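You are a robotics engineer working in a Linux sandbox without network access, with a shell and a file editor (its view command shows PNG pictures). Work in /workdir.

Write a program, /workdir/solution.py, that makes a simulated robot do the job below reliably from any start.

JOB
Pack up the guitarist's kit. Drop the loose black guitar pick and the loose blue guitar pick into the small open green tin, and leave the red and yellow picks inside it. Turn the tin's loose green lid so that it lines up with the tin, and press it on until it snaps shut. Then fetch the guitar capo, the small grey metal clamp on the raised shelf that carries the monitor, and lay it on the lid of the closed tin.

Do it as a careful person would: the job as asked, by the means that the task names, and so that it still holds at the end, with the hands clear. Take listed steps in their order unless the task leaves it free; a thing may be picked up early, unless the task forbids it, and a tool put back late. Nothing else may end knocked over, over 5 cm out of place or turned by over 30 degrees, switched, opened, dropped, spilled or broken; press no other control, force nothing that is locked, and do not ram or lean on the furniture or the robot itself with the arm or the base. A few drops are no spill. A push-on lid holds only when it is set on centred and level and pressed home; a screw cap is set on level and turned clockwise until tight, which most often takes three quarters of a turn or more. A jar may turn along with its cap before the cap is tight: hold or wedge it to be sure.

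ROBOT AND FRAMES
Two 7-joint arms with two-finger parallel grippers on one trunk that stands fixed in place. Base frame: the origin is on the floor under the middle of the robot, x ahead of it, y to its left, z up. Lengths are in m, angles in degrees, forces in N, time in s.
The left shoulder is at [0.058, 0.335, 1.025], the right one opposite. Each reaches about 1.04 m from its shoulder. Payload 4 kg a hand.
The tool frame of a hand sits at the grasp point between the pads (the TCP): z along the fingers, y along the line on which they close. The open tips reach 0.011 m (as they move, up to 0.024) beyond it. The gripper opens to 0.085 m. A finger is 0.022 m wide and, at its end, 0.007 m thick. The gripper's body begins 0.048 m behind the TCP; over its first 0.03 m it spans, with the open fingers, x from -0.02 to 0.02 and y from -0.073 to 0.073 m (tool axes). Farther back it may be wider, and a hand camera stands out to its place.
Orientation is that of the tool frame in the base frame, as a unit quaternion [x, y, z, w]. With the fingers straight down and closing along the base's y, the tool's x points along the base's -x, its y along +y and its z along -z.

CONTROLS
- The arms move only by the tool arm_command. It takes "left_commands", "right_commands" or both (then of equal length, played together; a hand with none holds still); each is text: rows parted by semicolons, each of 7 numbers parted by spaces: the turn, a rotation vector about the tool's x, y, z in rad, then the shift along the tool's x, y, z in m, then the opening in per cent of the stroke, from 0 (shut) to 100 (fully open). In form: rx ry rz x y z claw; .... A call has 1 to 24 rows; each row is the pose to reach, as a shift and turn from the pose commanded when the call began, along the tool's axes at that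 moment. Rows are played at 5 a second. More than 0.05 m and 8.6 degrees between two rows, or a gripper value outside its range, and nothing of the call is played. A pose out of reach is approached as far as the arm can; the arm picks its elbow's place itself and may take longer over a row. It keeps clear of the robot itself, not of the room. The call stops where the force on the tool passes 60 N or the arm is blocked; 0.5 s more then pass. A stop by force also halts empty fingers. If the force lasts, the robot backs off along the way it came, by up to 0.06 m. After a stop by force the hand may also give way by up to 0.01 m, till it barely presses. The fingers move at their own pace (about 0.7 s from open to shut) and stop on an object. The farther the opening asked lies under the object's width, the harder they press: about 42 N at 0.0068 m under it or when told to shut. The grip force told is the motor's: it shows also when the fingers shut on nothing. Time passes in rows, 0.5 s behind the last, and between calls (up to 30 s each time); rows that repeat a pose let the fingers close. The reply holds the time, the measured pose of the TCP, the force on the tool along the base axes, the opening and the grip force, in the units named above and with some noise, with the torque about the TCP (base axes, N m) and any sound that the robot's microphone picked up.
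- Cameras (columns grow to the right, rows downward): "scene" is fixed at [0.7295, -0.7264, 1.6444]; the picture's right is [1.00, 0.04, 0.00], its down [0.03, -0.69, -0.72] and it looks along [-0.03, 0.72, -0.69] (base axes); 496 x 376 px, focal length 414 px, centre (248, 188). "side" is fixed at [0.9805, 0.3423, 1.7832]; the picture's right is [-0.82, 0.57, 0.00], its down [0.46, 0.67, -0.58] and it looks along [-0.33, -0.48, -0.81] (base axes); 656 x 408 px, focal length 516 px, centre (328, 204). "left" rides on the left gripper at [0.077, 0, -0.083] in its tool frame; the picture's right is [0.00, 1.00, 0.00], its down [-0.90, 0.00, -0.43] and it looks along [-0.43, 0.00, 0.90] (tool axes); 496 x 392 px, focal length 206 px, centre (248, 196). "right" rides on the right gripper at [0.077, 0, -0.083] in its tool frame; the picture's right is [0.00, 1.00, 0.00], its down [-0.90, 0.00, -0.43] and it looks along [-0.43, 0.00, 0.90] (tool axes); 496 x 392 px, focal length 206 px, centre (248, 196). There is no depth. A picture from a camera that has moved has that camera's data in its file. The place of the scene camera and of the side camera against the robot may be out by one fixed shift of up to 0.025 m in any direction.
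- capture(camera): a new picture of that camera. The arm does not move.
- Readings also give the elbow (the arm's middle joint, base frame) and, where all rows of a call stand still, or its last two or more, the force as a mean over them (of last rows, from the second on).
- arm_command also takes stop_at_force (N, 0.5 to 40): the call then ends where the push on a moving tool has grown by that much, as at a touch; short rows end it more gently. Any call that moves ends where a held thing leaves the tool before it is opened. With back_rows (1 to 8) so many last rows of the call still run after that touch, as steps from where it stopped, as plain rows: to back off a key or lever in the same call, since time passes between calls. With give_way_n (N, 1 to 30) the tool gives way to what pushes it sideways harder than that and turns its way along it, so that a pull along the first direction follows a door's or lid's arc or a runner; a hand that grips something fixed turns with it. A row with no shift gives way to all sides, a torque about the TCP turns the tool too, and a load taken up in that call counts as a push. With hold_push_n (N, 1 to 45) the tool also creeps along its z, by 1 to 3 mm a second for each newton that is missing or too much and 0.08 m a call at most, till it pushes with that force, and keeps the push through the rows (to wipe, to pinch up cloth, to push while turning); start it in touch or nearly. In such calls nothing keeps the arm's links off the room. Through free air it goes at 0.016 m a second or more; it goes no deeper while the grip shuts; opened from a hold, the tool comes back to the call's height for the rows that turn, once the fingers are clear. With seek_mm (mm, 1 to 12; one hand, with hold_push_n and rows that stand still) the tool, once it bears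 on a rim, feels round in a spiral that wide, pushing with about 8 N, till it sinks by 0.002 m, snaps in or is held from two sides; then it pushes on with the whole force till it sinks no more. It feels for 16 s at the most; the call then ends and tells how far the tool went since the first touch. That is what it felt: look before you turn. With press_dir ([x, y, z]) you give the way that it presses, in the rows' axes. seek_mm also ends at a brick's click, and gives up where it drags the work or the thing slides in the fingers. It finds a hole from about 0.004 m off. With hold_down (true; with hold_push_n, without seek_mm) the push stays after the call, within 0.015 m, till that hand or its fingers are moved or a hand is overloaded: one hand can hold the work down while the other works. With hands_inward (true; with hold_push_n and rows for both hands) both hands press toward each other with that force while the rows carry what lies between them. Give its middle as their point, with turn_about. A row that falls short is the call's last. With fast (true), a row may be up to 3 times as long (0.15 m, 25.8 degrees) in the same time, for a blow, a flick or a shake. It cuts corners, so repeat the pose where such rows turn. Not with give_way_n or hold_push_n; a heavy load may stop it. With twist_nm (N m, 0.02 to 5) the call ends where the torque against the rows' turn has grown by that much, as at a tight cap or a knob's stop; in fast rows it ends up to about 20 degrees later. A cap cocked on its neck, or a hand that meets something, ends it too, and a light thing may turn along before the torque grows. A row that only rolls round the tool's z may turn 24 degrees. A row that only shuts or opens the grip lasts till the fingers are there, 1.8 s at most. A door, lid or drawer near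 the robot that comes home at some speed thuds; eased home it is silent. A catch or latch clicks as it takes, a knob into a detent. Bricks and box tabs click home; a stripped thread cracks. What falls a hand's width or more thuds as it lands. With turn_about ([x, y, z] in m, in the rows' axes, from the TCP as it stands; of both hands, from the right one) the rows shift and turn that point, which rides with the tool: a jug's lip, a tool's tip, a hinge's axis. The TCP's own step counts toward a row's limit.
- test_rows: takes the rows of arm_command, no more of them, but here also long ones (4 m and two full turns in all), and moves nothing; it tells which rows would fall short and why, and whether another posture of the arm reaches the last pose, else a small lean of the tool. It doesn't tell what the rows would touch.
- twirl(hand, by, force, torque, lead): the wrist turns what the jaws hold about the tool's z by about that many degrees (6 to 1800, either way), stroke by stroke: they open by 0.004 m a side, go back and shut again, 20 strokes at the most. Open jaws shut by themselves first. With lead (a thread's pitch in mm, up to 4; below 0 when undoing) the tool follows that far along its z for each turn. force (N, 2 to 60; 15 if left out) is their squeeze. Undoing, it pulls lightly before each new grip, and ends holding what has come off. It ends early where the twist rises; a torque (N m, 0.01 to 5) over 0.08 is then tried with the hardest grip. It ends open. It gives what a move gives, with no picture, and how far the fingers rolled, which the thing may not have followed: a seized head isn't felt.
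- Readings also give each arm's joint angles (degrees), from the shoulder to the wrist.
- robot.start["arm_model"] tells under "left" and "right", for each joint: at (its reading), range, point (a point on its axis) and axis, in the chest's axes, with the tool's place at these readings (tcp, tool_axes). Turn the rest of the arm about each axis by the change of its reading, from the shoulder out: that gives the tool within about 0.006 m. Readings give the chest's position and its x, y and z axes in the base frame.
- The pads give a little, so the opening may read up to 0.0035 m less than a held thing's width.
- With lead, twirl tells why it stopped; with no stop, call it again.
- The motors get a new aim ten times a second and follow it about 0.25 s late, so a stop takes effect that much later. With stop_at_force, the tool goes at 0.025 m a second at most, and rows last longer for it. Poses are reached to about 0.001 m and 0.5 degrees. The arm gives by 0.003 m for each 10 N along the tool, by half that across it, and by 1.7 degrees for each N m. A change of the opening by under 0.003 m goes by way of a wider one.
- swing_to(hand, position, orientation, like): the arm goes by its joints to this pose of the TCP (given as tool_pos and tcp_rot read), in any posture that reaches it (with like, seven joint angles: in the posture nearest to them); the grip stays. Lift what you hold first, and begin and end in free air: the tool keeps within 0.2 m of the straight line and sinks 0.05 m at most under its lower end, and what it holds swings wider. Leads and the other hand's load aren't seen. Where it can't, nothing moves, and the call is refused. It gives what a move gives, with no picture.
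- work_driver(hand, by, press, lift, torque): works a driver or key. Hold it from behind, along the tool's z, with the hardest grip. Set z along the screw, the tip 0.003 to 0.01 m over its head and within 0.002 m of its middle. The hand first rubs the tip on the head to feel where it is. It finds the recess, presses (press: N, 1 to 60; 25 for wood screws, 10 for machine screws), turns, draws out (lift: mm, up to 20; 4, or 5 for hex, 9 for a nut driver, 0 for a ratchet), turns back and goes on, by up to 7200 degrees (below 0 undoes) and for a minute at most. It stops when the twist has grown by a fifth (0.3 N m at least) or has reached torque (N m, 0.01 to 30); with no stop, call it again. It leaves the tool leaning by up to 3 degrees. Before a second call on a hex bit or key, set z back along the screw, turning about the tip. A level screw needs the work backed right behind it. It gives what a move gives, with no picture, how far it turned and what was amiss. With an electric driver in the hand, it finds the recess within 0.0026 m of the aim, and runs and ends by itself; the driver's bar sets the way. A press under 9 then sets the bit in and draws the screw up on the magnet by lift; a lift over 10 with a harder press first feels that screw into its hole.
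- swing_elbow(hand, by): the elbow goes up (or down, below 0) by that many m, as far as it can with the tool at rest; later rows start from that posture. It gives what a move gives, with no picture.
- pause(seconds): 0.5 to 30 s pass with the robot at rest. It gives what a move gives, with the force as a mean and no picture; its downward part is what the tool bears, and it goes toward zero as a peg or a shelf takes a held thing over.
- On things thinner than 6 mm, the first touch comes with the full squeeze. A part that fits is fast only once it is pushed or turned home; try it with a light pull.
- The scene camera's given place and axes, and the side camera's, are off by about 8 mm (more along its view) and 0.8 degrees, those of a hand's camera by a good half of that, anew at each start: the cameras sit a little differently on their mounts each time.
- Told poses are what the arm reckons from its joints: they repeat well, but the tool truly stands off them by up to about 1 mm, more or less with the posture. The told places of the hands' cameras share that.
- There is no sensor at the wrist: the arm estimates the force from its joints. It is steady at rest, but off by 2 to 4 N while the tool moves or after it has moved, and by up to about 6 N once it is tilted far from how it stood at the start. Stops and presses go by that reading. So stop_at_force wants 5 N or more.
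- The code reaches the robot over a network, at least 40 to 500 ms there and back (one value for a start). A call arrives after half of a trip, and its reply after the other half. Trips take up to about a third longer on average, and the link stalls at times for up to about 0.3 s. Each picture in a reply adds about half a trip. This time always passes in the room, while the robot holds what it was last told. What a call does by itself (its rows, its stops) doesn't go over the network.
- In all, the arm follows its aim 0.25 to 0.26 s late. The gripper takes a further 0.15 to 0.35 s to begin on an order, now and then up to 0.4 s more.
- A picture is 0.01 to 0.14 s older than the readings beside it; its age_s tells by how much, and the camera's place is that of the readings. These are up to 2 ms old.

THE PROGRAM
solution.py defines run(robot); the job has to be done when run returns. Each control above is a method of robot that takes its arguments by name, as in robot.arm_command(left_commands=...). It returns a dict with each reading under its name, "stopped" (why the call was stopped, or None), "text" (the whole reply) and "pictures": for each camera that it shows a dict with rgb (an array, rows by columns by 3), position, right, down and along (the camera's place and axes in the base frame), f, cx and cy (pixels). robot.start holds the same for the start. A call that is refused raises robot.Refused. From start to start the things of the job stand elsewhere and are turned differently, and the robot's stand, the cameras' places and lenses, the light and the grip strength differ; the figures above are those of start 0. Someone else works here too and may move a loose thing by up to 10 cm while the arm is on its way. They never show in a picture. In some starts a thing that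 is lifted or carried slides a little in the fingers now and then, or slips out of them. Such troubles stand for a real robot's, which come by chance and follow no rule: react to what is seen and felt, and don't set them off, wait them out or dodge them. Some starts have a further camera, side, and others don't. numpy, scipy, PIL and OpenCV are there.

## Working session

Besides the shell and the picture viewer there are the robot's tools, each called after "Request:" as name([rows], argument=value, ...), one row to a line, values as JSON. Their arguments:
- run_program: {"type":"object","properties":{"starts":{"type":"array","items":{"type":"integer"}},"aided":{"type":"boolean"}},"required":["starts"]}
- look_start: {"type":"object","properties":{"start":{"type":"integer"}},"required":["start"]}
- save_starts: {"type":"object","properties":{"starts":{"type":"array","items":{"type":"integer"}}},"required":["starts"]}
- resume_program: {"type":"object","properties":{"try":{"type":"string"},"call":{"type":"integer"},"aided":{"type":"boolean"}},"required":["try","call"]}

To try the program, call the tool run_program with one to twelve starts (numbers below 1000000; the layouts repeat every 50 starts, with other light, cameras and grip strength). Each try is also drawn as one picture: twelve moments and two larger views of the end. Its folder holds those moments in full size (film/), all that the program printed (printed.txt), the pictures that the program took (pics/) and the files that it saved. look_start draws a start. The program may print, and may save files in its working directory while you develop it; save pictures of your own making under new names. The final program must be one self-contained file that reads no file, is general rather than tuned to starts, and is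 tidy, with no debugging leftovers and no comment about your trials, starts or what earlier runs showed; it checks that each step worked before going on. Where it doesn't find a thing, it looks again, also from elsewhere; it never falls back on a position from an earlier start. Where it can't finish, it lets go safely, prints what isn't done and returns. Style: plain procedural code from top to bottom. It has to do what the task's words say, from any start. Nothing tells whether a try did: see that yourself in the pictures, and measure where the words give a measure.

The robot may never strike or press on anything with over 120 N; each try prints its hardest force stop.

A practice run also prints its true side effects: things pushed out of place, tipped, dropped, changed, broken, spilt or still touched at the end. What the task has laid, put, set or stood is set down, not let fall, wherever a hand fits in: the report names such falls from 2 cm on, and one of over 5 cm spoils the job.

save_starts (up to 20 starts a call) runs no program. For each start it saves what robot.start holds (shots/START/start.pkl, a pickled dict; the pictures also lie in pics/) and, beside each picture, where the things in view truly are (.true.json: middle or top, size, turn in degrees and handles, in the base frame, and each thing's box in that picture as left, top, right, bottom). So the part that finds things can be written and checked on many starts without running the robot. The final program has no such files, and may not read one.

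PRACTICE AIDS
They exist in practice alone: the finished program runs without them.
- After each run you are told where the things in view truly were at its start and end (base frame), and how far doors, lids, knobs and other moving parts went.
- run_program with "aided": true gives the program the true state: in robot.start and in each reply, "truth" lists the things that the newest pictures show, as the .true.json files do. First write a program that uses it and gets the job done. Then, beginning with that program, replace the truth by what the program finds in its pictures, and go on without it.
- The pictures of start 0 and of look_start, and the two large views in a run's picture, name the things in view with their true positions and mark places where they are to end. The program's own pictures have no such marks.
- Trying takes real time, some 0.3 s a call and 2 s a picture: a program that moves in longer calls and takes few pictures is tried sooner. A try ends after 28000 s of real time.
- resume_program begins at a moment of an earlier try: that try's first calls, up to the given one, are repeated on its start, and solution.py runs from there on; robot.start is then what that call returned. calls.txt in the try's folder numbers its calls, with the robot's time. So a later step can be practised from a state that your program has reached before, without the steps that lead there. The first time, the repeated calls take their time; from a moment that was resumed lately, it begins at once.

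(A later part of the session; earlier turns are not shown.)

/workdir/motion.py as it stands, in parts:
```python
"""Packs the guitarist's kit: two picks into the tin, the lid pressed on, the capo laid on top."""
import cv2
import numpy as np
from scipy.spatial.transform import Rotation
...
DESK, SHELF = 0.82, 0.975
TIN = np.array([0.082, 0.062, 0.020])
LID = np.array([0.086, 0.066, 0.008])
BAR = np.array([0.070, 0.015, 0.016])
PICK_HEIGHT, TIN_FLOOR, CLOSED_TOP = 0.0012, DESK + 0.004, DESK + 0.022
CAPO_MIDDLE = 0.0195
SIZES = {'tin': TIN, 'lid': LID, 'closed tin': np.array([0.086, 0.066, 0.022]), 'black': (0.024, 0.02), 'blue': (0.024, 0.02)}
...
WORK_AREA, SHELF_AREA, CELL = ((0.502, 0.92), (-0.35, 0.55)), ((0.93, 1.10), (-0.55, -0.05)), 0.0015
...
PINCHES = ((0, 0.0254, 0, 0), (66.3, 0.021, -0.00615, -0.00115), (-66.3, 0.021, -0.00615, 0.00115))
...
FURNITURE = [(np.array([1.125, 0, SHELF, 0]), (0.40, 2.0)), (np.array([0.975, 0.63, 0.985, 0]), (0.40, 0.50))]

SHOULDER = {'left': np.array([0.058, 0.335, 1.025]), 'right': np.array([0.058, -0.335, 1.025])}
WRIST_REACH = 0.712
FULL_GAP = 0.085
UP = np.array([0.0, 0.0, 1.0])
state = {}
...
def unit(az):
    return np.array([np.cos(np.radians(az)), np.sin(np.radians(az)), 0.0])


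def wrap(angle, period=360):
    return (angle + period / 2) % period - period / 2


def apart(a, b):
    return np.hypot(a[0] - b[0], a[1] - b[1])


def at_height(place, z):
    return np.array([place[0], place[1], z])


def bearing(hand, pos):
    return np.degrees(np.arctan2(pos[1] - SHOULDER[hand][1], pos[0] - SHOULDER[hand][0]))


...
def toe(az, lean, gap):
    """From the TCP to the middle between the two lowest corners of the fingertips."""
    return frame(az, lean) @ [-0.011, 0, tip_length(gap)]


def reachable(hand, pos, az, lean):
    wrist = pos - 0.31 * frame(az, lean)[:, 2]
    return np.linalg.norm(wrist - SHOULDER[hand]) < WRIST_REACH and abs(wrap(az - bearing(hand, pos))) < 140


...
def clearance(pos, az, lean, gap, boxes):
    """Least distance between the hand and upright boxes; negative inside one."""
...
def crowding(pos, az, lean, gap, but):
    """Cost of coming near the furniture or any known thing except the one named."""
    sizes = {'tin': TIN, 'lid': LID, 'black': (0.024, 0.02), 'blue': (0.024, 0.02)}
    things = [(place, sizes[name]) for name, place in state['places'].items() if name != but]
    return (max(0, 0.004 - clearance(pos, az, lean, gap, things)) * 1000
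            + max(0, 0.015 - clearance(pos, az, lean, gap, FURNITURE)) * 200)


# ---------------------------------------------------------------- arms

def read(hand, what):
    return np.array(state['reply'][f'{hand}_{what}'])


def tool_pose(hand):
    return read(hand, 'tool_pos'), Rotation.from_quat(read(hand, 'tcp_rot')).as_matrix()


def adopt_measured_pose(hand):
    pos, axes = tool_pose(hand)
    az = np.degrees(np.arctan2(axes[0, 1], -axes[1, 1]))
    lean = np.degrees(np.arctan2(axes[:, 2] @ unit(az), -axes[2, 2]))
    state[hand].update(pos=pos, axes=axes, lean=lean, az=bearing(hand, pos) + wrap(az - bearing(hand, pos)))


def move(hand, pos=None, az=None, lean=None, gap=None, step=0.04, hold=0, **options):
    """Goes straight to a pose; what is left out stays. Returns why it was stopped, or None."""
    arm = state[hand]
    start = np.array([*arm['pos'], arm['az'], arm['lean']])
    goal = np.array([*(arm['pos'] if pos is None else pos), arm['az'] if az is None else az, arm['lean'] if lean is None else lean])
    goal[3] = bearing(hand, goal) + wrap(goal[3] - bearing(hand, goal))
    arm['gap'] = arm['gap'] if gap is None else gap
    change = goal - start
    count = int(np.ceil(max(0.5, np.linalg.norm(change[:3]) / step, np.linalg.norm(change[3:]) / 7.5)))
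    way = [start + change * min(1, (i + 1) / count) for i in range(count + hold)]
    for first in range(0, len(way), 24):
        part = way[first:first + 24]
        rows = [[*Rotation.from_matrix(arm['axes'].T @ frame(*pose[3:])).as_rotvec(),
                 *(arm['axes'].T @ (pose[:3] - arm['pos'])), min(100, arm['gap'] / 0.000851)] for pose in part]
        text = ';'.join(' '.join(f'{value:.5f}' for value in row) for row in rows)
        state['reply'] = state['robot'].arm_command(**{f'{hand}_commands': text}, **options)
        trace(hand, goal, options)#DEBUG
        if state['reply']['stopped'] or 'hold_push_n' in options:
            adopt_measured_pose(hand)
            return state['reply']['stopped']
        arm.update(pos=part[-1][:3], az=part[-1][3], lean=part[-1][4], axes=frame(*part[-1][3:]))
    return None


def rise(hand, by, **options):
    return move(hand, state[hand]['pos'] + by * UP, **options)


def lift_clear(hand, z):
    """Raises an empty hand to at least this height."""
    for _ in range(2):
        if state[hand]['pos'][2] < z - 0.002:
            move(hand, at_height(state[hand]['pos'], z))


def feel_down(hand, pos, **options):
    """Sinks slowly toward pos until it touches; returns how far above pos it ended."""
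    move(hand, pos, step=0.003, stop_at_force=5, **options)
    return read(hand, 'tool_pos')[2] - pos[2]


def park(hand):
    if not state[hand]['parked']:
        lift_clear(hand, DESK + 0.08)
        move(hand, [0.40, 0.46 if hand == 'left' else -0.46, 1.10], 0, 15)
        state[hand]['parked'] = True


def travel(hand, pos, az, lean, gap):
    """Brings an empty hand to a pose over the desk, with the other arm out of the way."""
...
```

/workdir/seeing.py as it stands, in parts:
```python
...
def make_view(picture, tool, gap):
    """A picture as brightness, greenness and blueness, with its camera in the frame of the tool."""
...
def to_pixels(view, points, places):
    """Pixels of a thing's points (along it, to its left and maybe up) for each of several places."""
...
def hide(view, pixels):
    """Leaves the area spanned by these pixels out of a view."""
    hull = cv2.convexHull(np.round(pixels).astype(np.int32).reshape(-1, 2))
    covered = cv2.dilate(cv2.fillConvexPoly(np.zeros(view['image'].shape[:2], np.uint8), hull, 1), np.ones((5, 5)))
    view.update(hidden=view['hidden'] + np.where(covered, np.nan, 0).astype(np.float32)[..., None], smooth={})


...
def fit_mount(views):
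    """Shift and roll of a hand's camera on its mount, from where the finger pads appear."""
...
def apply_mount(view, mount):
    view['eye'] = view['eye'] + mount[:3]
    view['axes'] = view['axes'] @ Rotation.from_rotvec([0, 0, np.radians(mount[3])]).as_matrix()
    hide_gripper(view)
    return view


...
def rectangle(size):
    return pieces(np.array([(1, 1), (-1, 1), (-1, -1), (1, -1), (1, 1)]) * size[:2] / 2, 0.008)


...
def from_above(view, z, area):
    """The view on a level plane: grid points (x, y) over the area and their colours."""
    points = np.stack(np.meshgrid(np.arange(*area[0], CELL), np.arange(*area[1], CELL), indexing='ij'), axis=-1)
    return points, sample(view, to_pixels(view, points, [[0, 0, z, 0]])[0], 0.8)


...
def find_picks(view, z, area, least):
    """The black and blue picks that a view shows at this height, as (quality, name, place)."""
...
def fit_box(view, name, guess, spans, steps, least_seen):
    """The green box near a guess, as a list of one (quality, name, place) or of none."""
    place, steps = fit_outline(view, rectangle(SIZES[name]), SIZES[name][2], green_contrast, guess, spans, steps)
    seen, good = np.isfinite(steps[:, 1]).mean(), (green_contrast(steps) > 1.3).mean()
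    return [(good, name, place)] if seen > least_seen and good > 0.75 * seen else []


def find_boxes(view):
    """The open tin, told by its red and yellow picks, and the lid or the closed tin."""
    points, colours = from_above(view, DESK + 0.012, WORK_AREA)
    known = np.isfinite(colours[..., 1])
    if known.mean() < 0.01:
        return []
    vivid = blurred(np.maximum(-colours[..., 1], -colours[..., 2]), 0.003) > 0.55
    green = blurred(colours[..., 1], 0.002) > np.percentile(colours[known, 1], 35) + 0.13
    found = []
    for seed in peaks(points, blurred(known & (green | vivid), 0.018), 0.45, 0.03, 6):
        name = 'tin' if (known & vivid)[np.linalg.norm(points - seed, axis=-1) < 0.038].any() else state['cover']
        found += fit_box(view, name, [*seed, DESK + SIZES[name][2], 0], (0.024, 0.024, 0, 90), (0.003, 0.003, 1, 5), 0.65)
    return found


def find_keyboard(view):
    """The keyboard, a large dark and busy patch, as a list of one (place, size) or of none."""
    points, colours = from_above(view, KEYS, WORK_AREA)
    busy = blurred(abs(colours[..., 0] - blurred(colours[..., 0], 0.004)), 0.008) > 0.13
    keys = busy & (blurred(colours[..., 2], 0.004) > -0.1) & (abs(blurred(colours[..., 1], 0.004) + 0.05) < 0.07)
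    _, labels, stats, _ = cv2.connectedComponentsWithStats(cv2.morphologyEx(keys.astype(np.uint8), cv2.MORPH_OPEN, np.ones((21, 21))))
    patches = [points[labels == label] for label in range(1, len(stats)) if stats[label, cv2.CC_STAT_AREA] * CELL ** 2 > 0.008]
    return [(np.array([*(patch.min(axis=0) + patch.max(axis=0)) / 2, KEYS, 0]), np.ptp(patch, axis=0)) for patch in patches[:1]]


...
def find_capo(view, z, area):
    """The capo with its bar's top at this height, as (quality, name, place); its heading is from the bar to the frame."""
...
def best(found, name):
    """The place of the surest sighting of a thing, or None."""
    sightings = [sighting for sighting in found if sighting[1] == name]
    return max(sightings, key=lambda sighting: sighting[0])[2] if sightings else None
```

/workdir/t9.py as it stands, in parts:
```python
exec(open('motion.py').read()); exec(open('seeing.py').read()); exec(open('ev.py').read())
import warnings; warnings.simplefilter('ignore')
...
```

```bash
cd /workdir; python3 - <<'E'
s=open('seeing.py').read()
s=s.replace("from_above(view, DESK + 0.012, WORK_AREA)","from_above(view, DESK + 0.012, np.add(WORK_AREA, (-0.06, 0.02)))")
s=s.replace("CELL ** 2 > 0.008","CELL ** 2 > 0.006")
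open('seeing.py','w').write(s)
s=open('motion.py').read()
s=s.replace('''    sizes = {'tin': TIN, 'lid': LID, 'black': (0.024, 0.02), 'blue': (0.024, 0.02)}
    things = [(place, sizes[name]) for name, place in state['places'].items() if name != but]
''','''    things = [(place, SIZES[name]) for name, place in state['places'].items() if name != but] + state['keyboard']
''')
s=s.replace('''        trace(hand, goal, options)#DEBUG
''','''        trace(hand, goal, options)#DEBUG
        state['snapped'] |= 'snap' in state['reply']['text']
''')
s=s.replace('''

# ---------------------------------------------------------------- arms
''','''

def outside(points, place, size):
    """How far points (x, y) lie outside a thing's footprint; negative inside."""
    rel = np.asarray(points)[..., :2] - place[:2]
    return np.maximum(abs(rel @ unit(place[3])[:2]) - size[0] / 2, abs(rel @ unit(place[3] + 90)[:2]) - size[1] / 2)


def facing(place, az):
    """The direction of a thing's long axis that is nearest to az."""
    return az + wrap(place[3] - az, 180)


def around(place, reach):
    return (place[0] - reach, place[0] + reach), (place[1] - reach, place[1] + reach)


# ---------------------------------------------------------------- arms
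''')
s=s.replace('''def rise(hand''','''def aim(hand, pos):
    """The pose to command so that the hand, with its present offset, ends over pos."""
    return pos + at_height(state[hand]['pos'] - read(hand, 'tool_pos'), 0)


def rise(hand''')
s+='''

def carry(hand, pos, az, lean, holds, step=0.025):
    """Moves a held thing to a pose, going on after a stop while it is still held; tells whether it is."""
    for _ in range(4):
        stopped = move(hand, pos, az, lean, step=step, hold=1)
        if not stopped or not holds(hand):
            break
    return holds(hand)


def carry_over_desk(hand, pos, az, lean, holds, avoid):
    """Carries a thing at a level, by a way round the things to avoid where the straight one crosses them."""
    arm = state[hand]
    start, options = arm['pos'], []
    for via in [(start + pos) / 2] + [np.array([x, y, pos[2]]) for x in np.arange(0.53, 0.87, 0.03) for y in np.arange(-0.2, 0.42, 0.03)]:
        way = np.concatenate([np.linspace(start, via, 20), np.linspace(via, pos, 20)])
        lengths = np.linalg.norm(np.diff(way, axis=0), axis=1)
        over = sum(lengths[outside(way[1:], place, size) < 0.025].sum() for place, size in avoid)
        share = lengths[:19].sum() / max(lengths.sum(), 0.001)
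        turn = wrap(arm['az'] - bearing(hand, start)) * (1 - share) + wrap(az - bearing(hand, pos)) * share
        pose = via, bearing(hand, via) + turn, arm['lean'] + share * (lean - arm['lean'])
        if not options or reachable(hand, *pose):
            options.append((lengths.sum() + 8 * over + 0.02 * bool(options), pose))
    detour = min(options, key=lambda option: option[0])
    return (detour is options[0] or carry(hand, *detour[1], holds)) and carry(hand, pos, az, lean, holds)
'''
open('motion.py','w').write(s)
E
cat > job.py <<'E'

# ---------------------------------------------------------------- looking

def snapshot(hand):
    picture = state['robot'].capture(camera=hand)['pictures'][hand]
    log_view(hand, picture)#DEBUG
    return make_view(picture, tool_pose(hand), float(read(hand, 'finger_gap')))


def look(hand):
    return apply_mount(snapshot(hand), state[hand]['mount'])


def in_tin(place):
    return 'tin' in state['places'] and outside(place, state['places']['tin'], TIN) < 0


def note(views):
    """Records where these views show the boxes and the loose picks; returns the names seen."""
    found = []
    for view in views:
        sightings = find_boxes(view)
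        if state['loose']:
            sightings += find_picks(view, DESK + PICK_HEIGHT, WORK_AREA, 0.7)
        found += [(min(quality, 1.5) - apart(place, view['tool'][0]), name, place) for quality, name, place in sightings]
    seen = {name: best(found, name) for name in ('tin', state['cover']) if best(found, name) is not None}
    state['places'].update(seen)
    on_desk = [sighting for sighting in found if not in_tin(sighting[2])]
    seen.update({name: best(on_desk, name) for name in state['loose'] if best(on_desk, name) is not None})
    state['places'].update(seen)
    report(seen)#DEBUG
    return list(seen)


def survey():
    """Looks over the desk with both hands, which also shows how each camera sits on its hand."""
    views = []
    for hand in SHOULDER:
        own = []
        for x, y, az, lean in LOOKOUTS[:6]:
            if hand_for(y) == hand:
                travel(hand, np.array([x, y, LOOKOUT_HEIGHT]), az, lean, FULL_GAP)
                own.append(snapshot(hand))
        state[hand]['mount'] = fit_mount(own)
        say('MOUNT', hand, state[hand]['mount'])#DEBUG
        views += [apply_mount(view, state[hand]['mount']) for view in own]
    note(views)
    state['keyboard'] = sorted([box for view in views for box in find_keyboard(view)], key=lambda box: -box[1].prod())[:1]
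    say('KEYBOARD', state['keyboard'])#DEBUG


def hand_for(y):
    return 'left' if y > 0.1 else 'right'


def lookouts(near):
    """Views of the desk from one lookout after another, the nearest first."""
    for x, y, az, lean in sorted(LOOKOUTS, key=lambda spot: apart((spot[0] + 0.1, spot[1]), near)):
        travel(hand_for(y), np.array([x, y, LOOKOUT_HEIGHT]), az, lean, FULL_GAP)
        yield look(hand_for(y))


def search(name):
    """Looks for a thing that isn't where it was thought to be; tells whether it was found."""
    say('SEARCH', name)#DEBUG
    near = state['places'].pop(name, (0.7, 0.1))
    return any(name in note([view]) for view in lookouts(near))


def known(name):
    return name in state['places'] or search(name)


def moved(place, before, period):
    return apart(place, before) > 0.008 or abs(wrap(place[3] - before[3], period)) > 10


def refit(view, name, z_span=0.0):
    """Measures a box anew near its known place, even if half hidden; tells whether it is there."""
    found = fit_box(view, name, state['places'][name], (0.01, 0.01, z_span, 6), (0.002, 0.002, 0.003, 2), 0.35)
    state['places'].update({name: place for _, _, place in found})
    report({name: place for _, _, place in found})#DEBUG
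    return bool(found)


# ---------------------------------------------------------------- picks

def pinch_pose(pick, way, flip, lean):
    """TCP and heading that put the fingertips' low corners on the desk at both ends of a pinch."""
    turn, width, forward, left = PINCHES[way]
    az = pick[3] + turn + flip
    slope = np.tan(np.radians(lean))
    middle = pick[:3] + forward * unit(pick[3]) + left * unit(pick[3] + 90) - PICK_HEIGHT * UP
    return middle - 0.00035 * (1 / slope - slope) * unit(az) - toe(az, lean, width + 0.007), az


def plan_pinch(name, misses):
    """The hand, way, side and lean that reach the pick with most room; ways that missed cost more."""
    pick = state['places'][name]
    options = []
    for hand in SHOULDER:
        for way in range(len(PINCHES)):
            for flip in (-90, 90):
                for lean in (17, 23, 29, 35, 42, 49):
                    pos, az = pinch_pose(pick, way, flip, lean)
                    if reachable(hand, pos + 0.03 * UP, az, lean):
                        cost = (crowding(pos, az, lean, PINCHES[way][1] + 0.007, name) + (way > 0) + lean / 60
                                + abs(wrap(az - bearing(hand, pos))) / 120 + 0.2 * state[hand]['parked']
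                                + 0.35 * misses.count((hand, way, flip)))
                        options.append((cost, hand, way, flip, lean))
    return min(options)[1:] if options else None


def holds_pick(hand):
    return read(hand, 'finger_force') > 0.45


def pinch(name, plan, misses):
    """One try at lifting a pick by its rim; tells whether the hand holds it."""
    hand, way, flip, lean = plan
    expected, width = state['places'][name], PINCHES[way][1]
    pos, az = pinch_pose(expected, way, flip, lean)
    travel(hand, pos + 0.03 * UP, az, lean, 0.05)
    if name not in note([look(hand)]):
        misses.append((hand, way, flip))
        search(name)
        return False
    if moved(state['places'][name], expected, 360):
        return False
    pos, az = pinch_pose(state['places'][name], way, flip, lean)
    pos = aim(hand, pos)
    move(hand, pos + 0.015 * UP, az, gap=width + 0.007, stop_at_force=8)
    if feel_down(hand, pos - 0.005 * UP) < 0.008:
        # A light squeeze holds the thin rim; a hard one rides over it.
        rise(hand, -0.0015, gap=width - (0.0018, 0.0023, 0.0014)[len(misses) % 3], hold=2)
        rise(hand, 0.01, step=0.004)
        say('PINCH', name, plan, holds_pick(hand))#DEBUG
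        if holds_pick(hand):
            return True
    misses.append((hand, way, flip))
    move(hand, gap=width + 0.007, hold=1)
    return False


def over_tin(hand, z):
    """A pose with the fingertips over the middle of the tin, as near to the present lean as reach allows."""
    tin = state['places']['tin']
    az = bearing(hand, tin)
    for lean in np.arange(state[hand]['lean'], 62, 3):
        pos = at_height(tin, z) - toe(az, lean, 0.024)
        if reachable(hand, pos + 0.02 * UP, az, lean):
            break
    return pos, az, lean


def bring_to_tin(hand):
    """Carries the held pick low to the tin and down into it; tells whether it got there."""
    rise(hand, 0.022, step=0.01)
    for _ in range(4):
        expected = state['places']['tin']
        avoid = state['keyboard'] + [(place, LID) for name, place in state['places'].items() if name == 'lid']
        if not carry_over_desk(hand, *over_tin(hand, DESK + 0.032), holds_pick, avoid):
            return False
        view = look(hand)
        if not refit(view, 'tin') and 'tin' not in note([view]):
            carry(hand, state[hand]['pos'] - 0.06 * unit(state[hand]['az']), None, None, holds_pick)
            if 'tin' not in note([look(hand)]):
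                break
        elif apart(state['places']['tin'], expected) < 0.012:
            pos, az, lean = over_tin(hand, TIN_FLOOR + 0.007)
            return carry(hand, at_height(pos, state[hand]['pos'][2]), az, lean, holds_pick) and feel_down(hand, pos) < 0.008
    feel_down(hand, state[hand]['pos'] - 0.03 * UP)
    del state['places']['tin']
    return False


def seen_in_tin(view, name):
    found = find_picks(view, TIN_FLOOR + 0.003, around(state['places']['tin'], 0.045), 0.38)
    say('INTIN', [(round(float(q), 2), n) for q, n, _ in found])#DEBUG
    return any(colour == name and outside(place, state['places']['tin'], TIN) < -0.01 for _, colour, place in found)


def stow_pick(name):
    """Puts one loose pick into the tin; tells whether it is in there."""
    misses = []
    for _ in range(30):
        plan = known('tin') and known(name) and plan_pinch(name, misses)
        if not plan:
            return False
        hand = plan[0]
        if not pinch(name, plan, misses):
            continue
        let_go_inside = bring_to_tin(hand)
        say('CARRIED', name, let_go_inside)#DEBUG
        move(hand, gap=state[hand]['gap'] + 0.008, hold=2)
        lift_clear(hand, DESK + 0.075)
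        move(hand, gap=0.07, hold=1)
        del state['places'][name]
        for view in itertools.chain([look(hand)], lookouts(read(hand, 'tool_pos'))):
            if name in note([view]):
                break
            if 'tin' in state['places'] and seen_in_tin(view, name):
                return True
        else:
            return let_go_inside
    return False


# ---------------------------------------------------------------- lid

def lid_pose(place, toward, lean):
    """TCP and heading for jaws that span the width of a lid lying at this place."""
    az = facing(place, toward)
    back = min(0.008, 0.003 / np.tan(np.radians(lean)) - 0.003 * np.tan(np.radians(lean)))
    return place[:3] - (LID[2] - 0.001) * UP - back * unit(az) - toe(az, lean, LID[1]), az


def seat():
    """The lid's place on the closed tin."""
    return np.array([*state['places']['tin'][:2], CLOSED_TOP, state['places']['tin'][3]])


def plan_lid():
    """The hand, the headings at the lid and at the tin, and the lean with which both are reached."""
    lid, options = state['places']['lid'], []
    for hand in SHOULDER:
        for lean in range(12, 53, 5):
            for flip, tin_flip in itertools.product((0, 180), repeat=2):
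                pos, az = lid_pose(lid, lid[3] + flip, lean)
                end, end_az = lid_pose(seat(), seat()[3] + tin_flip, lean)
                if reachable(hand, pos + 0.035 * UP, az, lean) and reachable(hand, end + 0.02 * UP, end_az, lean):
                    cost = (crowding(pos, az, lean, 0.078, 'lid') + lean / 30
                            + max(0, 0.015 - clearance(end, end_az, lean, 0.078, FURNITURE)) * 200
                            + (abs(wrap(az - bearing(hand, pos))) + abs(wrap(end_az - bearing(hand, end)))) / 200)
                    options.append((cost, hand, az, end_az, lean))
    return min(options)[1:] if options else None


def inspect(hand, name, pos, az, lean):
    """Looks closely at a box from a pose; tells whether it is where it was thought to be."""
    expected = state['places'][name]
    travel(hand, pos, az, lean, FULL_GAP)
    view = look(hand)
    if not refit(view, name, 0.006 if name == 'lid' else 0) and name not in note([view]):
        search(name)
        return False
    return not moved(state['places'][name], expected, 180)


def holds_box(hand):
    return read(hand, 'finger_force') > 3 and read(hand, 'finger_gap') > 0.058


def take_lid(hand, az, lean):
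    """Grips the lid across its width and lifts it; tells whether the hand holds it."""
    pos, az = lid_pose(state['places']['lid'], az, lean)
    if not inspect(hand, 'lid', pos + 0.035 * UP, az, lean):
        return False
    lid = state['places']['lid']
    if lid[2] < DESK + LID[2] + 0.004:
        lid[2] = DESK + LID[2]
    pos, az = lid_pose(lid, az, lean)
    pos = aim(hand, pos)
    move(hand, pos + 0.015 * UP, az, gap=0.078, stop_at_force=8)
    if feel_down(hand, pos) > 0.005:
        return False
    move(hand, gap=0.055, hold=2)
    return carry(hand, at_height(state[hand]['pos'], lid_pose(seat(), az, lean)[0][2] + 0.02), az, lean, holds_box, 0.01)


def held_lid(hand, view):
    """The place of the lid in the fingers, or None."""
    az, lean = state[hand]['az'], state[hand]['lean']
    guess = [*(read(hand, 'tool_pos') - lid_pose(np.array([0, 0, 0, az]), az, lean)[0]), az]
    lid = best(fit_box(view, 'lid', guess, (0.014, 0.014, 0.008, 4), (0.002, 0.002, 0.002, 2), 0.5), 'lid')
    report({'lid': lid})#DEBUG
    return lid


def bring_lid(hand, az, lean):
    """Brings the held lid over the tin, which is looked at once more on the way; tells whether it got there."""
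    for _ in range(3):
        measured = state['places']['tin']
        pos, az = lid_pose(seat(), az, lean)
        if not reachable(hand, pos + 0.01 * UP, az, lean):
            return False
        short = pos + 0.02 * UP - (0.09 + lean / 3000) * unit(az)
        if not carry_over_desk(hand, short, az, lean, holds_box, state['keyboard']):
            return False
        view = look(hand)
        lid = held_lid(hand, view)
        if lid is None:
            return False
        hide(view, to_pixels(view, rectangle(LID), lid[None]))
        if not refit(view, 'tin') and 'tin' not in note([view]):
            del state['places']['tin']
            return False
        if apart(state['places']['tin'], measured) < 0.003 and abs(wrap(state['places']['tin'][3] - measured[3], 180)) < 2.5:
            state['places']['tin'] = measured
            return carry(hand, pos + 0.012 * UP, az, lean, holds_box, 0.02)
    return False


def seat_lid(hand):
    """Lines the lid up with the tin and lowers it till it has dropped over the rim; tells whether it has."""
    az = state[hand]['az']
    for ahead, left, turn in SEAT_TRIES:
        goal = seat() + [*(ahead * unit(az) + left * unit(az + 90)) / 1000, turn]
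        for _ in range(3):
            lid = held_lid(hand, look(hand))
            if lid is None or not holds_box(hand):
                return False
            error = wrap(goal[3] - lid[3], 180)
            move(hand, state[hand]['pos'] + at_height(goal - lid, 0), state[hand]['az'] + error, hold=1)
            if apart(goal, lid) < 0.001 and abs(error) < 1:
                break
        above = state[hand]['pos']
        feel_down(hand, above - (lid[2] - CLOSED_TOP + 0.003) * UP)
        rise(hand, -0.003, hold=1)
        lid = held_lid(hand, look(hand))
        say('SEAT', ahead, left, turn, lid)#DEBUG
        if state['snapped'] or (lid is not None and lid[2] < CLOSED_TOP + 0.0035):
            return True
        move(hand, above, step=0.005, hold=1)
    return False


def lay_down(hand, holds):
    """Lowers what the hand holds till it rests, lets go and lifts the hand away."""
    if holds(hand):
        feel_down(hand, at_height(state[hand]['pos'], DESK))
    move(hand, gap=min(FULL_GAP, read(hand, 'finger_gap') + 0.016), hold=2)
    lift_clear(hand, DESK + 0.07)


def press_lid(hand):
    """Presses the seated lid home with the shut fingertips on its middle."""
    az, lean = state[hand]['az'], max(state[hand]['lean'], 12)
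    pos = seat()[:3] - toe(az, lean, 0)
    move(hand, gap=0, hold=2)
    move(hand, aim(hand, pos) + 0.012 * UP, az, lean, stop_at_force=8)
    feel_down(hand, at_height(state[hand]['pos'], pos[2] - 0.002))
    for push in (25, 38):
        if not state['snapped']:
            move(hand, hold=7, hold_push_n=push, press_dir=(state[hand]['axes'].T @ -UP).tolist())
    lift_clear(hand, DESK + 0.07)


def close_tin():
    """Puts the lid on the tin and presses it home; tells whether it snapped shut."""
    covered = False
    for _ in range(12):
        plan = known('tin') and known('lid') and plan_lid()
        say('LID', plan)#DEBUG
        if not plan:
            return False
        hand, lid_az, tin_az, lean = plan
        # Measured from the pose in which the lid will go on, the camera's errors cancel.
        pos, az = lid_pose(seat(), tin_az, lean)
        if not covered and not inspect(hand, 'tin', pos + 0.018 * UP, az, lean):
            continue
        state['snapped'] = False
        covered = take_lid(hand, lid_az, lean) and bring_lid(hand, tin_az, lean)
        if covered and seat_lid(hand):
            move(hand, gap=0.078, hold=2)
            rise(hand, 0.03)
            if not state['snapped']:
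                press_lid(hand)
            say('SNAP', state['snapped'])#DEBUG
        else:
            lay_down(hand, holds_box)
        if covered:
            state['places']['lid'] = seat() + [0, 0, 0.003, 0]
            pos, az = lid_pose(seat(), tin_az, lean)
            if inspect(hand, 'lid', pos + 0.025 * UP, az, lean) and state['snapped']:
                state.update(cover='closed tin', places={'closed tin': state['places']['lid']})
                state['places']['closed tin'][2] = CLOSED_TOP
                return True
    return False


# ---------------------------------------------------------------- capo

def capo_pose(capo, flip, lean):
    """TCP and heading for jaws that span the length of the capo's bar."""
    az = capo[3] + flip
    return capo[:3] - (BAR[2] - 0.002) * UP - CAPO_MIDDLE * unit(capo[3]) - toe(az, lean, BAR[0]), az


def plan_laying(hand, flip, lean):
    """The place on the lid, lengthwise if reach allows, at which this grip can lay the capo; with its cost."""
    lid, options = state['places']['closed tin'], []
    for heading in range(-180, 180, 5):
        goal = np.array([lid[0], lid[1], CLOSED_TOP + BAR[2], heading])
        pos, az = capo_pose(goal, flip, lean)
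        if reachable(hand, pos + 0.03 * UP, az, lean):
            cost = abs(wrap(heading + 90 - lid[3], 180)) / 100 + (wrap(az - bearing(hand, pos)) / 50) ** 2
            options.append((cost + max(0, 0.015 - clearance(pos, az, lean, FULL_GAP, FURNITURE)) * 200, heading))
    return min(options) if options else None


def plan_capo(capo):
    """The hand, side and lean with which the capo can be both lifted and laid on the lid."""
    if capo[2] > SHELF:
        return 'right', 0, 55
    options = []
    for hand, flip, lean in itertools.product(SHOULDER, (0, 180), (20, 30, 40, 50)):
        pos, az = capo_pose(capo, flip, lean)
        laying = plan_laying(hand, flip, lean)
        if laying and reachable(hand, pos + 0.03 * UP, az, lean):
            options.append((crowding(pos, az, lean, FULL_GAP, None) + abs(wrap(az - bearing(hand, pos))) / 120 + laying[0] / 3, hand, flip, lean))
    return min(options)[1:] if options else None


def search_capo(near):
    """Looks for the capo on the desk if it was lost near a point there, else first on the shelf."""
    say('SEARCH capo', near)#DEBUG
    if near is None:
        for x, y, az in SHELF_LOOKOUTS:
            travel('right', np.array([x, y, SHELF + 0.085]), az, 55, FULL_GAP)
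            capo = best(find_capo(look('right'), SHELF + BAR[2], SHELF_AREA), 'capo')
            if capo is not None:
                return capo
    for view in lookouts((0.8, -0.2) if near is None else near):
        found = find_capo(view, DESK + BAR[2], WORK_AREA) + find_capo(view, CLOSED_TOP + BAR[2], around(state['places']['closed tin'], 0.04))
        if best(found, 'capo') is not None:
            return best(found, 'capo')
    return None


def take_capo(capo, hand, flip, lean):
    """Grips the capo's bar by its ends. Returns the place at which it was last seen, or None, and whether it is held."""
    pos, az = capo_pose(capo, flip, lean)
    travel(hand, pos + 0.03 * UP - 0.015 * unit(az), az, lean, FULL_GAP)
    seen = best(find_capo(look(hand), capo[2], SHELF_AREA if capo[2] > SHELF else around(capo, 0.12)), 'capo')
    report({'capo': seen})#DEBUG
    if seen is None or moved(seen, capo, 360):
        return seen, False
    pos, az = capo_pose(seen, flip, lean)
    pos = aim(hand, pos)
    move(hand, pos + 0.022 * UP, az, stop_at_force=8)
    if feel_down(hand, pos) < 0.006:
        move(hand, gap=0.055, hold=2)
        if carry(hand, state[hand]['pos'] + 0.012 * UP, az, lean, holds_box, 0.005):
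            return seen, True
    move(hand, gap=FULL_GAP, hold=2)
    rise(hand, 0.025)
    return seen, False


def bring_capo(hand, flip, lean):
    """Carries the held capo to the closed tin and lowers it onto the lid; tells whether it rests there."""
    low = capo_pose(np.array([0, 0, CLOSED_TOP + BAR[2], 0]), flip, lean)[0][2] + 0.016
    arm = state[hand]
    if arm['pos'][2] > SHELF:
        clear = np.array([0.835, arm['pos'][1], arm['pos'][2]])
        if not (carry(hand, clear, 0, lean, holds_box) and carry(hand, at_height(clear, low), 0, lean, holds_box)):
            return False
    elif not carry(hand, at_height(arm['pos'], low), None, lean, holds_box, 0.01):
        return False
    for _ in range(4):
        expected, laying = state['places']['closed tin'], plan_laying(hand, flip, lean)
        if laying is None:
            return False
        pos, az = capo_pose(np.array([expected[0], expected[1], CLOSED_TOP + BAR[2], laying[1]]), flip, lean)
        if not carry_over_desk(hand, at_height(pos - 0.1 * unit(az), low), az, lean, holds_box, state['keyboard']):
            return False
        view = look(hand)
        if not refit(view, 'closed tin') and 'closed tin' not in note([view]):
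            carry(hand, arm['pos'] - 0.07 * unit(az), az, lean, holds_box)
            if 'closed tin' not in note([look(hand)]):
                return False
        if apart(state['places']['closed tin'], expected) < 0.012:
            pos = pos + at_height(state['places']['closed tin'] - expected, 0)
            if not carry(hand, at_height(pos, low), az, lean, holds_box):
                return False
            # A drooping capo touches early and is levelled by the second push.
            return any(feel_down(hand, pos - 0.006 * UP) < 0.01 for _ in range(3))
    return False


def lay_capo():
    """Fetches the capo and lays it on the lid; tells whether it is seen lying there."""
    capo = search_capo(None)
    for _ in range(10):
        plan = capo is not None and known('closed tin') and plan_capo(capo)
        say('CAPO', capo, plan)#DEBUG
        if not plan:
            return False
        hand, flip, lean = plan
        on_shelf = capo[2] > SHELF
        capo, held = take_capo(capo, hand, flip, lean)
        if not held:
            capo = search_capo(None if on_shelf else read(hand, 'tool_pos')) if capo is None else capo
            continue
        laid = bring_capo(hand, flip, lean)
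        say('LAID', laid)#DEBUG
        lay_down(hand, lambda hand: not laid and holds_box(hand))
        lid = state['places']['closed tin']
        capo = best(find_capo(look(hand), CLOSED_TOP + BAR[2], around(lid, 0.04)), 'capo') if laid else None
        if capo is None:
            capo = search_capo(read(hand, 'tool_pos'))
        report({'capo': capo})#DEBUG
        if capo is not None and capo[2] > CLOSED_TOP and apart(capo, lid) < 0.016:
            return True
    return False


# ---------------------------------------------------------------- the job

def run(robot):
    state.update(robot=robot, reply=robot.start, places={}, keyboard=[], loose=['black', 'blue'], cover='lid', snapped=False)
    for hand in SHOULDER:
        state[hand] = {'gap': FULL_GAP, 'parked': False}
        adopt_measured_pose(hand)
    todo = ['black pick into the tin', 'blue pick into the tin', 'lid pressed on', 'capo on the lid']
    try:
        survey()
        for name in ('black', 'blue'):
            if stow_pick(name):
                state['loose'].remove(name)
                todo.remove(f'{name} pick into the tin')
        if not state['loose'] and close_tin():
            todo.remove('lid pressed on')
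            if lay_capo():
                todo.remove('capo on the lid')
        for hand in SHOULDER:
            park(hand)
    finally:
        dump()#DEBUG
    print('Not done: ' + ', '.join(todo) if todo else 'Done.')
E
python3 - <<'E'
s=open('/workdir/motion.py').read()
s=s.replace("import cv2\n","import itertools\n\nimport cv2\n")
s=s.replace("\nSHOULDER = ",'''# Poses from which the desk is seen (x, y, heading, lean); the first six cover all of it.
LOOKOUTS = ((0.47, 0.27, 0, 25), (0.58, 0.27, 0, 25), (0.68, 0.25, 0, 30), (0.47, -0.03, 0, 25), (0.58, -0.03, 0, 25), (0.68, -0.03, 0, 30),
            (0.50, 0.40, -20, 30), (0.52, 0.12, -30, 20), (0.68, 0.12, -15, 35), (0.52, -0.18, 25, 30), (0.70, -0.22, 15, 35))
LOOKOUT_HEIGHT = DESK + 0.135
SHELF_LOOKOUTS = ((0.84, -0.30, 0), (0.88, -0.22, 0), (0.88, -0.38, 0))
# Offsets at which the lid is tried on the tin, one after another: mm ahead, mm to the left, turn.
SEAT_TRIES = ((0, 0, 0), (0, 0, 0.8), (1, 0, 0), (-1, 0, 0), (0, 1, 0), (0, -1, 0), (0, 0, -0.8), (1, 1, 0), (-1, -1, 0), (1, -1, 0), (-1, 1, 0),
              (2, 0, 0), (-2, 0, 0), (0, 2, 0), (0, -2, 0))

SHOULDER = ''')
open('/workdir/motion.py','w').write(s)
E
cat > fake.py <<'E'
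import pickle,sys
np.set_printoptions(precision=4,suppress=True,linewidth=200)
LOG=[]; TXT=open('trace.txt','w')
def say(*a): print(*a,file=TXT,flush=True)
def trace(hand,goal,options):
    r=state['reply']
    if r.get('truth'): state['truth']=r['truth']
    extra=[l for l in r['text'].split('\n') if not l.startswith(('left','right','chest','time','stopped'))]
    st=r['stopped'] and ('TOUCH' if 'as much as was asked' in r['stopped'] else r['stopped'][:110])
    say('  %s t=%.0f'%(hand[0],r['time']),goal[:3],'%.0f %.0f'%tuple(goal[3:]),'err',((read(hand,'tool_pos')-goal[:3])*1000).round(1),'F',r[hand+'_force'],'g',r[hand+'_finger_gap'],r[hand+'_finger_force'],st or '',extra or '',{k:v for k,v in options.items() if k!='press_dir'} or '')
def log_view(hand,picture):
    f=sys._getframe(2); tag=f.f_code.co_name
    if tag=='look': tag=f.f_back.f_code.co_name
    LOG.append(dict(pic=picture,hand=hand,tag=tag,gap=float(read(hand,'finger_gap')),force=float(read(hand,'finger_force')),pose=tool_pose(hand),truth=state.get('truth'),mount=state[hand].get('mount'),places={k:v.copy() for k,v in state['places'].items()}))
    say('LOOK',len(LOG)-1,hand,tag)
def report(seen):
    for n,p in seen.items():
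        msg=''
        ts=[t for t in state.get('truth') or [] if t['name']=={'tin':'pick tin','lid':'tin lid','closed tin':'tin lid','capo':'guitar capo'}.get(n,'guitar pick')]
        if ts and p is not None:
            t=min(ts,key=lambda t:apart(t['centre'],p)); pick=t['name']=='guitar pick'
            msg='off %s z %.1f turn %.1f tilt %s'%(((p[:2]-t['centre'][:2])*1000).round(1),(p[2]-t['foot_top_z'][1])*1000,wrap(p[3]-t['yaw']+(90 if pick else -90),360 if pick or n=='capo' else 180),t['tilt'])
        say('   saw',n,p,msg)
def dump(): pickle.dump(LOG,open('log.pkl','wb'))
E
python3 - <<'E'
s=open('/workdir/job.py').read()
s=s.replace('''    picture = state['robot'].capture(camera=hand)['pictures'][hand]
''','''    reply = state['robot'].capture(camera=hand)#DEBUG
    state['truth'] = reply.get('truth')#DEBUG
    picture = reply['pictures'][hand]#DEBUG
    #FINAL picture = state['robot'].capture(camera=hand)['pictures'][hand]
''')
open('/workdir/job.py','w').write(s)
E
cat > build.sh <<'E'
#!/bin/sh
cd /workdir
if [ "$1" = final ]; then cat motion.py seeing.py job.py | grep -v '#DEBUG$' | sed 's/#FINAL //' > solution.py
else cat motion.py fake.py seeing.py job.py > solution.py; fi
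python3 -m py_compile solution.py && wc -l solution.py
E
chmod +x build.sh; ./build.sh; python3 -m pyflakes solution.py 2>&1 | head
```

```text
1072 solution.py
python3.13: No module named pyflakes
```

Request:
run_program(starts=[50,55], aided=true)

```text
start 50: the program ran to its end; ended at 218 s after 124 calls; force stops 0; side effects: pick tin was pushed out of place; picture: runs/017_start50/film.png
truly, at the start (base frame, m): guitar pick middle [0.654, 0.041, 0.821], turned -76.0 degrees; pick tin middle [0.542, 0.092, 0.83], turned 4.0 degrees; guitar pick middle [0.542, 0.0, 0.821], turned -122.0 degrees; guitar capo middle [0.988, -0.308, 0.987], turned -93.0 degrees; tin lid middle [0.63, 0.2, 0.824], turned -90.0 degrees; guitar pick middle [0.542, 0.111, 0.825], turned 94.0 degrees; guitar pick middle [0.545, 0.075, 0.825], turned 94.0 degrees
truly, at the end (base frame, m): guitar pick middle [0.546, -0.003, 0.826], turned -139.0 degrees; pick tin middle [0.55, -0.004, 0.83], turned 4.0 degrees; guitar pick middle [0.549, -0.002, 0.827], turned -138.0 degrees; guitar capo middle [0.988, -0.308, 0.987], turned -93.0 degrees; tin lid middle [0.55, -0.004, 0.838], turned -176.0 degrees; gel wrist rest middle [0.596, -0.61, 0.828]; pop filter middle [0.378, -0.865, 1.02], turned to -0.0 degrees (shut 0.0, open -60.0); keypad zero key middle [0.71, -0.472, 0.827], slid to -0.0 (shut 0.0, open 0.002); down arrow key middle [0.71, -0.421, 0.827], slid to -0.0 (shut 0.0, open 0.002); back arrow key middle [0.71, -0.403, 0.827], slid to -0.0 (shut 0.0, open 0.002); second ctrl key middle [0.71, -0.376, 0.827], slid to -0.0 (shut 0.0, open 0.002); keypad enter key middle [0.719, -0.517, 0.827], slid to -0.0 (shut 0.0, open 0.002); second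 fn key middle [0.71, -0.353, 0.827], slid to -0.0 (shut 0.0, open 0.002); up arrow key middle [0.728, -0.421, 0.827], slid to -0.0 (shut 0.0, open 0.002); menu key middle [0.71, -0.332, 0.827], slid to -0.0 (shut 0.0, open 0.002); instant print middle [0.825, 0.472, 0.981], turned -86.0 degrees
truly, parts that move: forward arrow key slides from 0 (shut) to 2 (open) mm: -0 at the start, -0 to -0 on the way, -0 at the end; keypad zero key slides from 0 (shut) to 2 (open) mm: -0 at the start, -0 to -0 on the way, -0 at the end; down arrow key slides from 0 (shut) to 2 (open) mm: -0 at the start, -0 to -0 on the way, -0 at the end; back arrow key slides from 0 (shut) to 2 (open) mm: -0 at the start, -0 to -0 on the way, -0 at the end; keypad dot key slides from 0 (shut) to 2 (open) mm: -0 at the start, -0 to -0 on the way, -0 at the end; second ctrl key slides from 0 (shut) to 2 (open) mm: -0 at the start, -0 to -0 on the way, -0 at the end; pop filter turns from 0 (shut) to -60 (open) degrees: -0 at the start, -0 to -0 on the way, -0 at the end; second fn key slides from 0 (shut) to 2 (open) mm: -0 at the start, -0 to -0 on the way, -0 at the end
Not done: lid pressed on, capo on the lid

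start 55: the program ran to its end; ended at 295 s after 156 calls; force stops 0; side effects: pick tin was pushed out of place; kb tab was pressed out of turn; picture: runs/017_start55/film.png
truly, at the start (base frame, m): guitar pick middle [0.523, -0.075, 0.821], turned -90.0 degrees; pick tin middle [0.79, -0.012, 0.83], turned -30.0 degrees; guitar pick middle [0.785, 0.122, 0.821], turned 137.0 degrees; guitar capo middle [0.988, -0.308, 0.987], turned -93.0 degrees; tin lid middle [0.63, 0.2, 0.824], turned -90.0 degrees
truly, at the end (base frame, m): guitar pick middle [0.741, -0.097, 0.832], turned -157.0 degrees; pick tin middle [0.742, -0.098, 0.836], turned -30.0 degrees; guitar pick middle [0.744, -0.096, 0.833], turned 155.0 degrees; guitar capo middle [0.988, -0.308, 0.987], turned -93.0 degrees; tin lid middle [0.742, -0.097, 0.845], turned -30.0 degrees; gel wrist rest middle [0.596, -0.61, 0.828]; pop filter middle [0.378, -0.865, 1.02], turned to -0.0 degrees (shut 0.0, open -60.0); keypad zero key middle [0.71, -0.472, 0.827], slid to -0.0 (shut 0.0, open 0.002); forward arrow key middle [0.71, -0.44, 0.827], slid to -0.0 (shut 0.0, open 0.002); down arrow key middle [0.71, -0.421, 0.827], slid to -0.0 (shut 0.0, open 0.002); back arrow key middle [0.71, -0.403, 0.827], slid to -0.0 (shut 0.0, open 0.002); second ctrl key middle [0.71, -0.376, 0.827], slid to -0.0 (shut 0.0, open 0.002); keypad enter key middle [0.719, -0.517, 0.827], slid to -0.0 (shut 0.0, open 0.002); second fn key middle [0.71, -0.353, 0.827], slid to -0.0 (shut 0.0, open 0.002); keypad one key middle [0.728, -0.462, 0.827], slid to -0.0 (shut 0.0, open 0.002); up arrow key middle [0.728, -0.421, 0.827], slid to -0.0 (shut 0.0, open 0.002)
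truly, parts that move: forward arrow key slides from 0 (shut) to 2 (open) mm: -0 at the start, -0 to -0 on the way, -0 at the end; keypad zero key slides from 0 (shut) to 2 (open) mm: -0 at the start, -0 to -0 on the way, -0 at the end; down arrow key slides from 0 (shut) to 2 (open) mm: -0 at the start, -0 to -0 on the way, -0 at the end; back arrow key slides from 0 (shut) to 2 (open) mm: -0 at the start, -0 to -0 on the way, -0 at the end; keypad dot key slides from 0 (shut) to 2 (open) mm: -0 at the start, -0 to -0 on the way, -0 at the end; second ctrl key slides from 0 (shut) to 2 (open) mm: -0 at the start, -0 to -0 on the way, -0 at the end; second fn key slides from 0 (shut) to 2 (open) mm: -0 at the start, -0 to -0 on the way, -0 at the end; pop filter turns from 0 (shut) to -60 (open) degrees: -0 at the start, -0 to -0 on the way, -0 at the end
Not done: lid pressed on, capo on the lid
```

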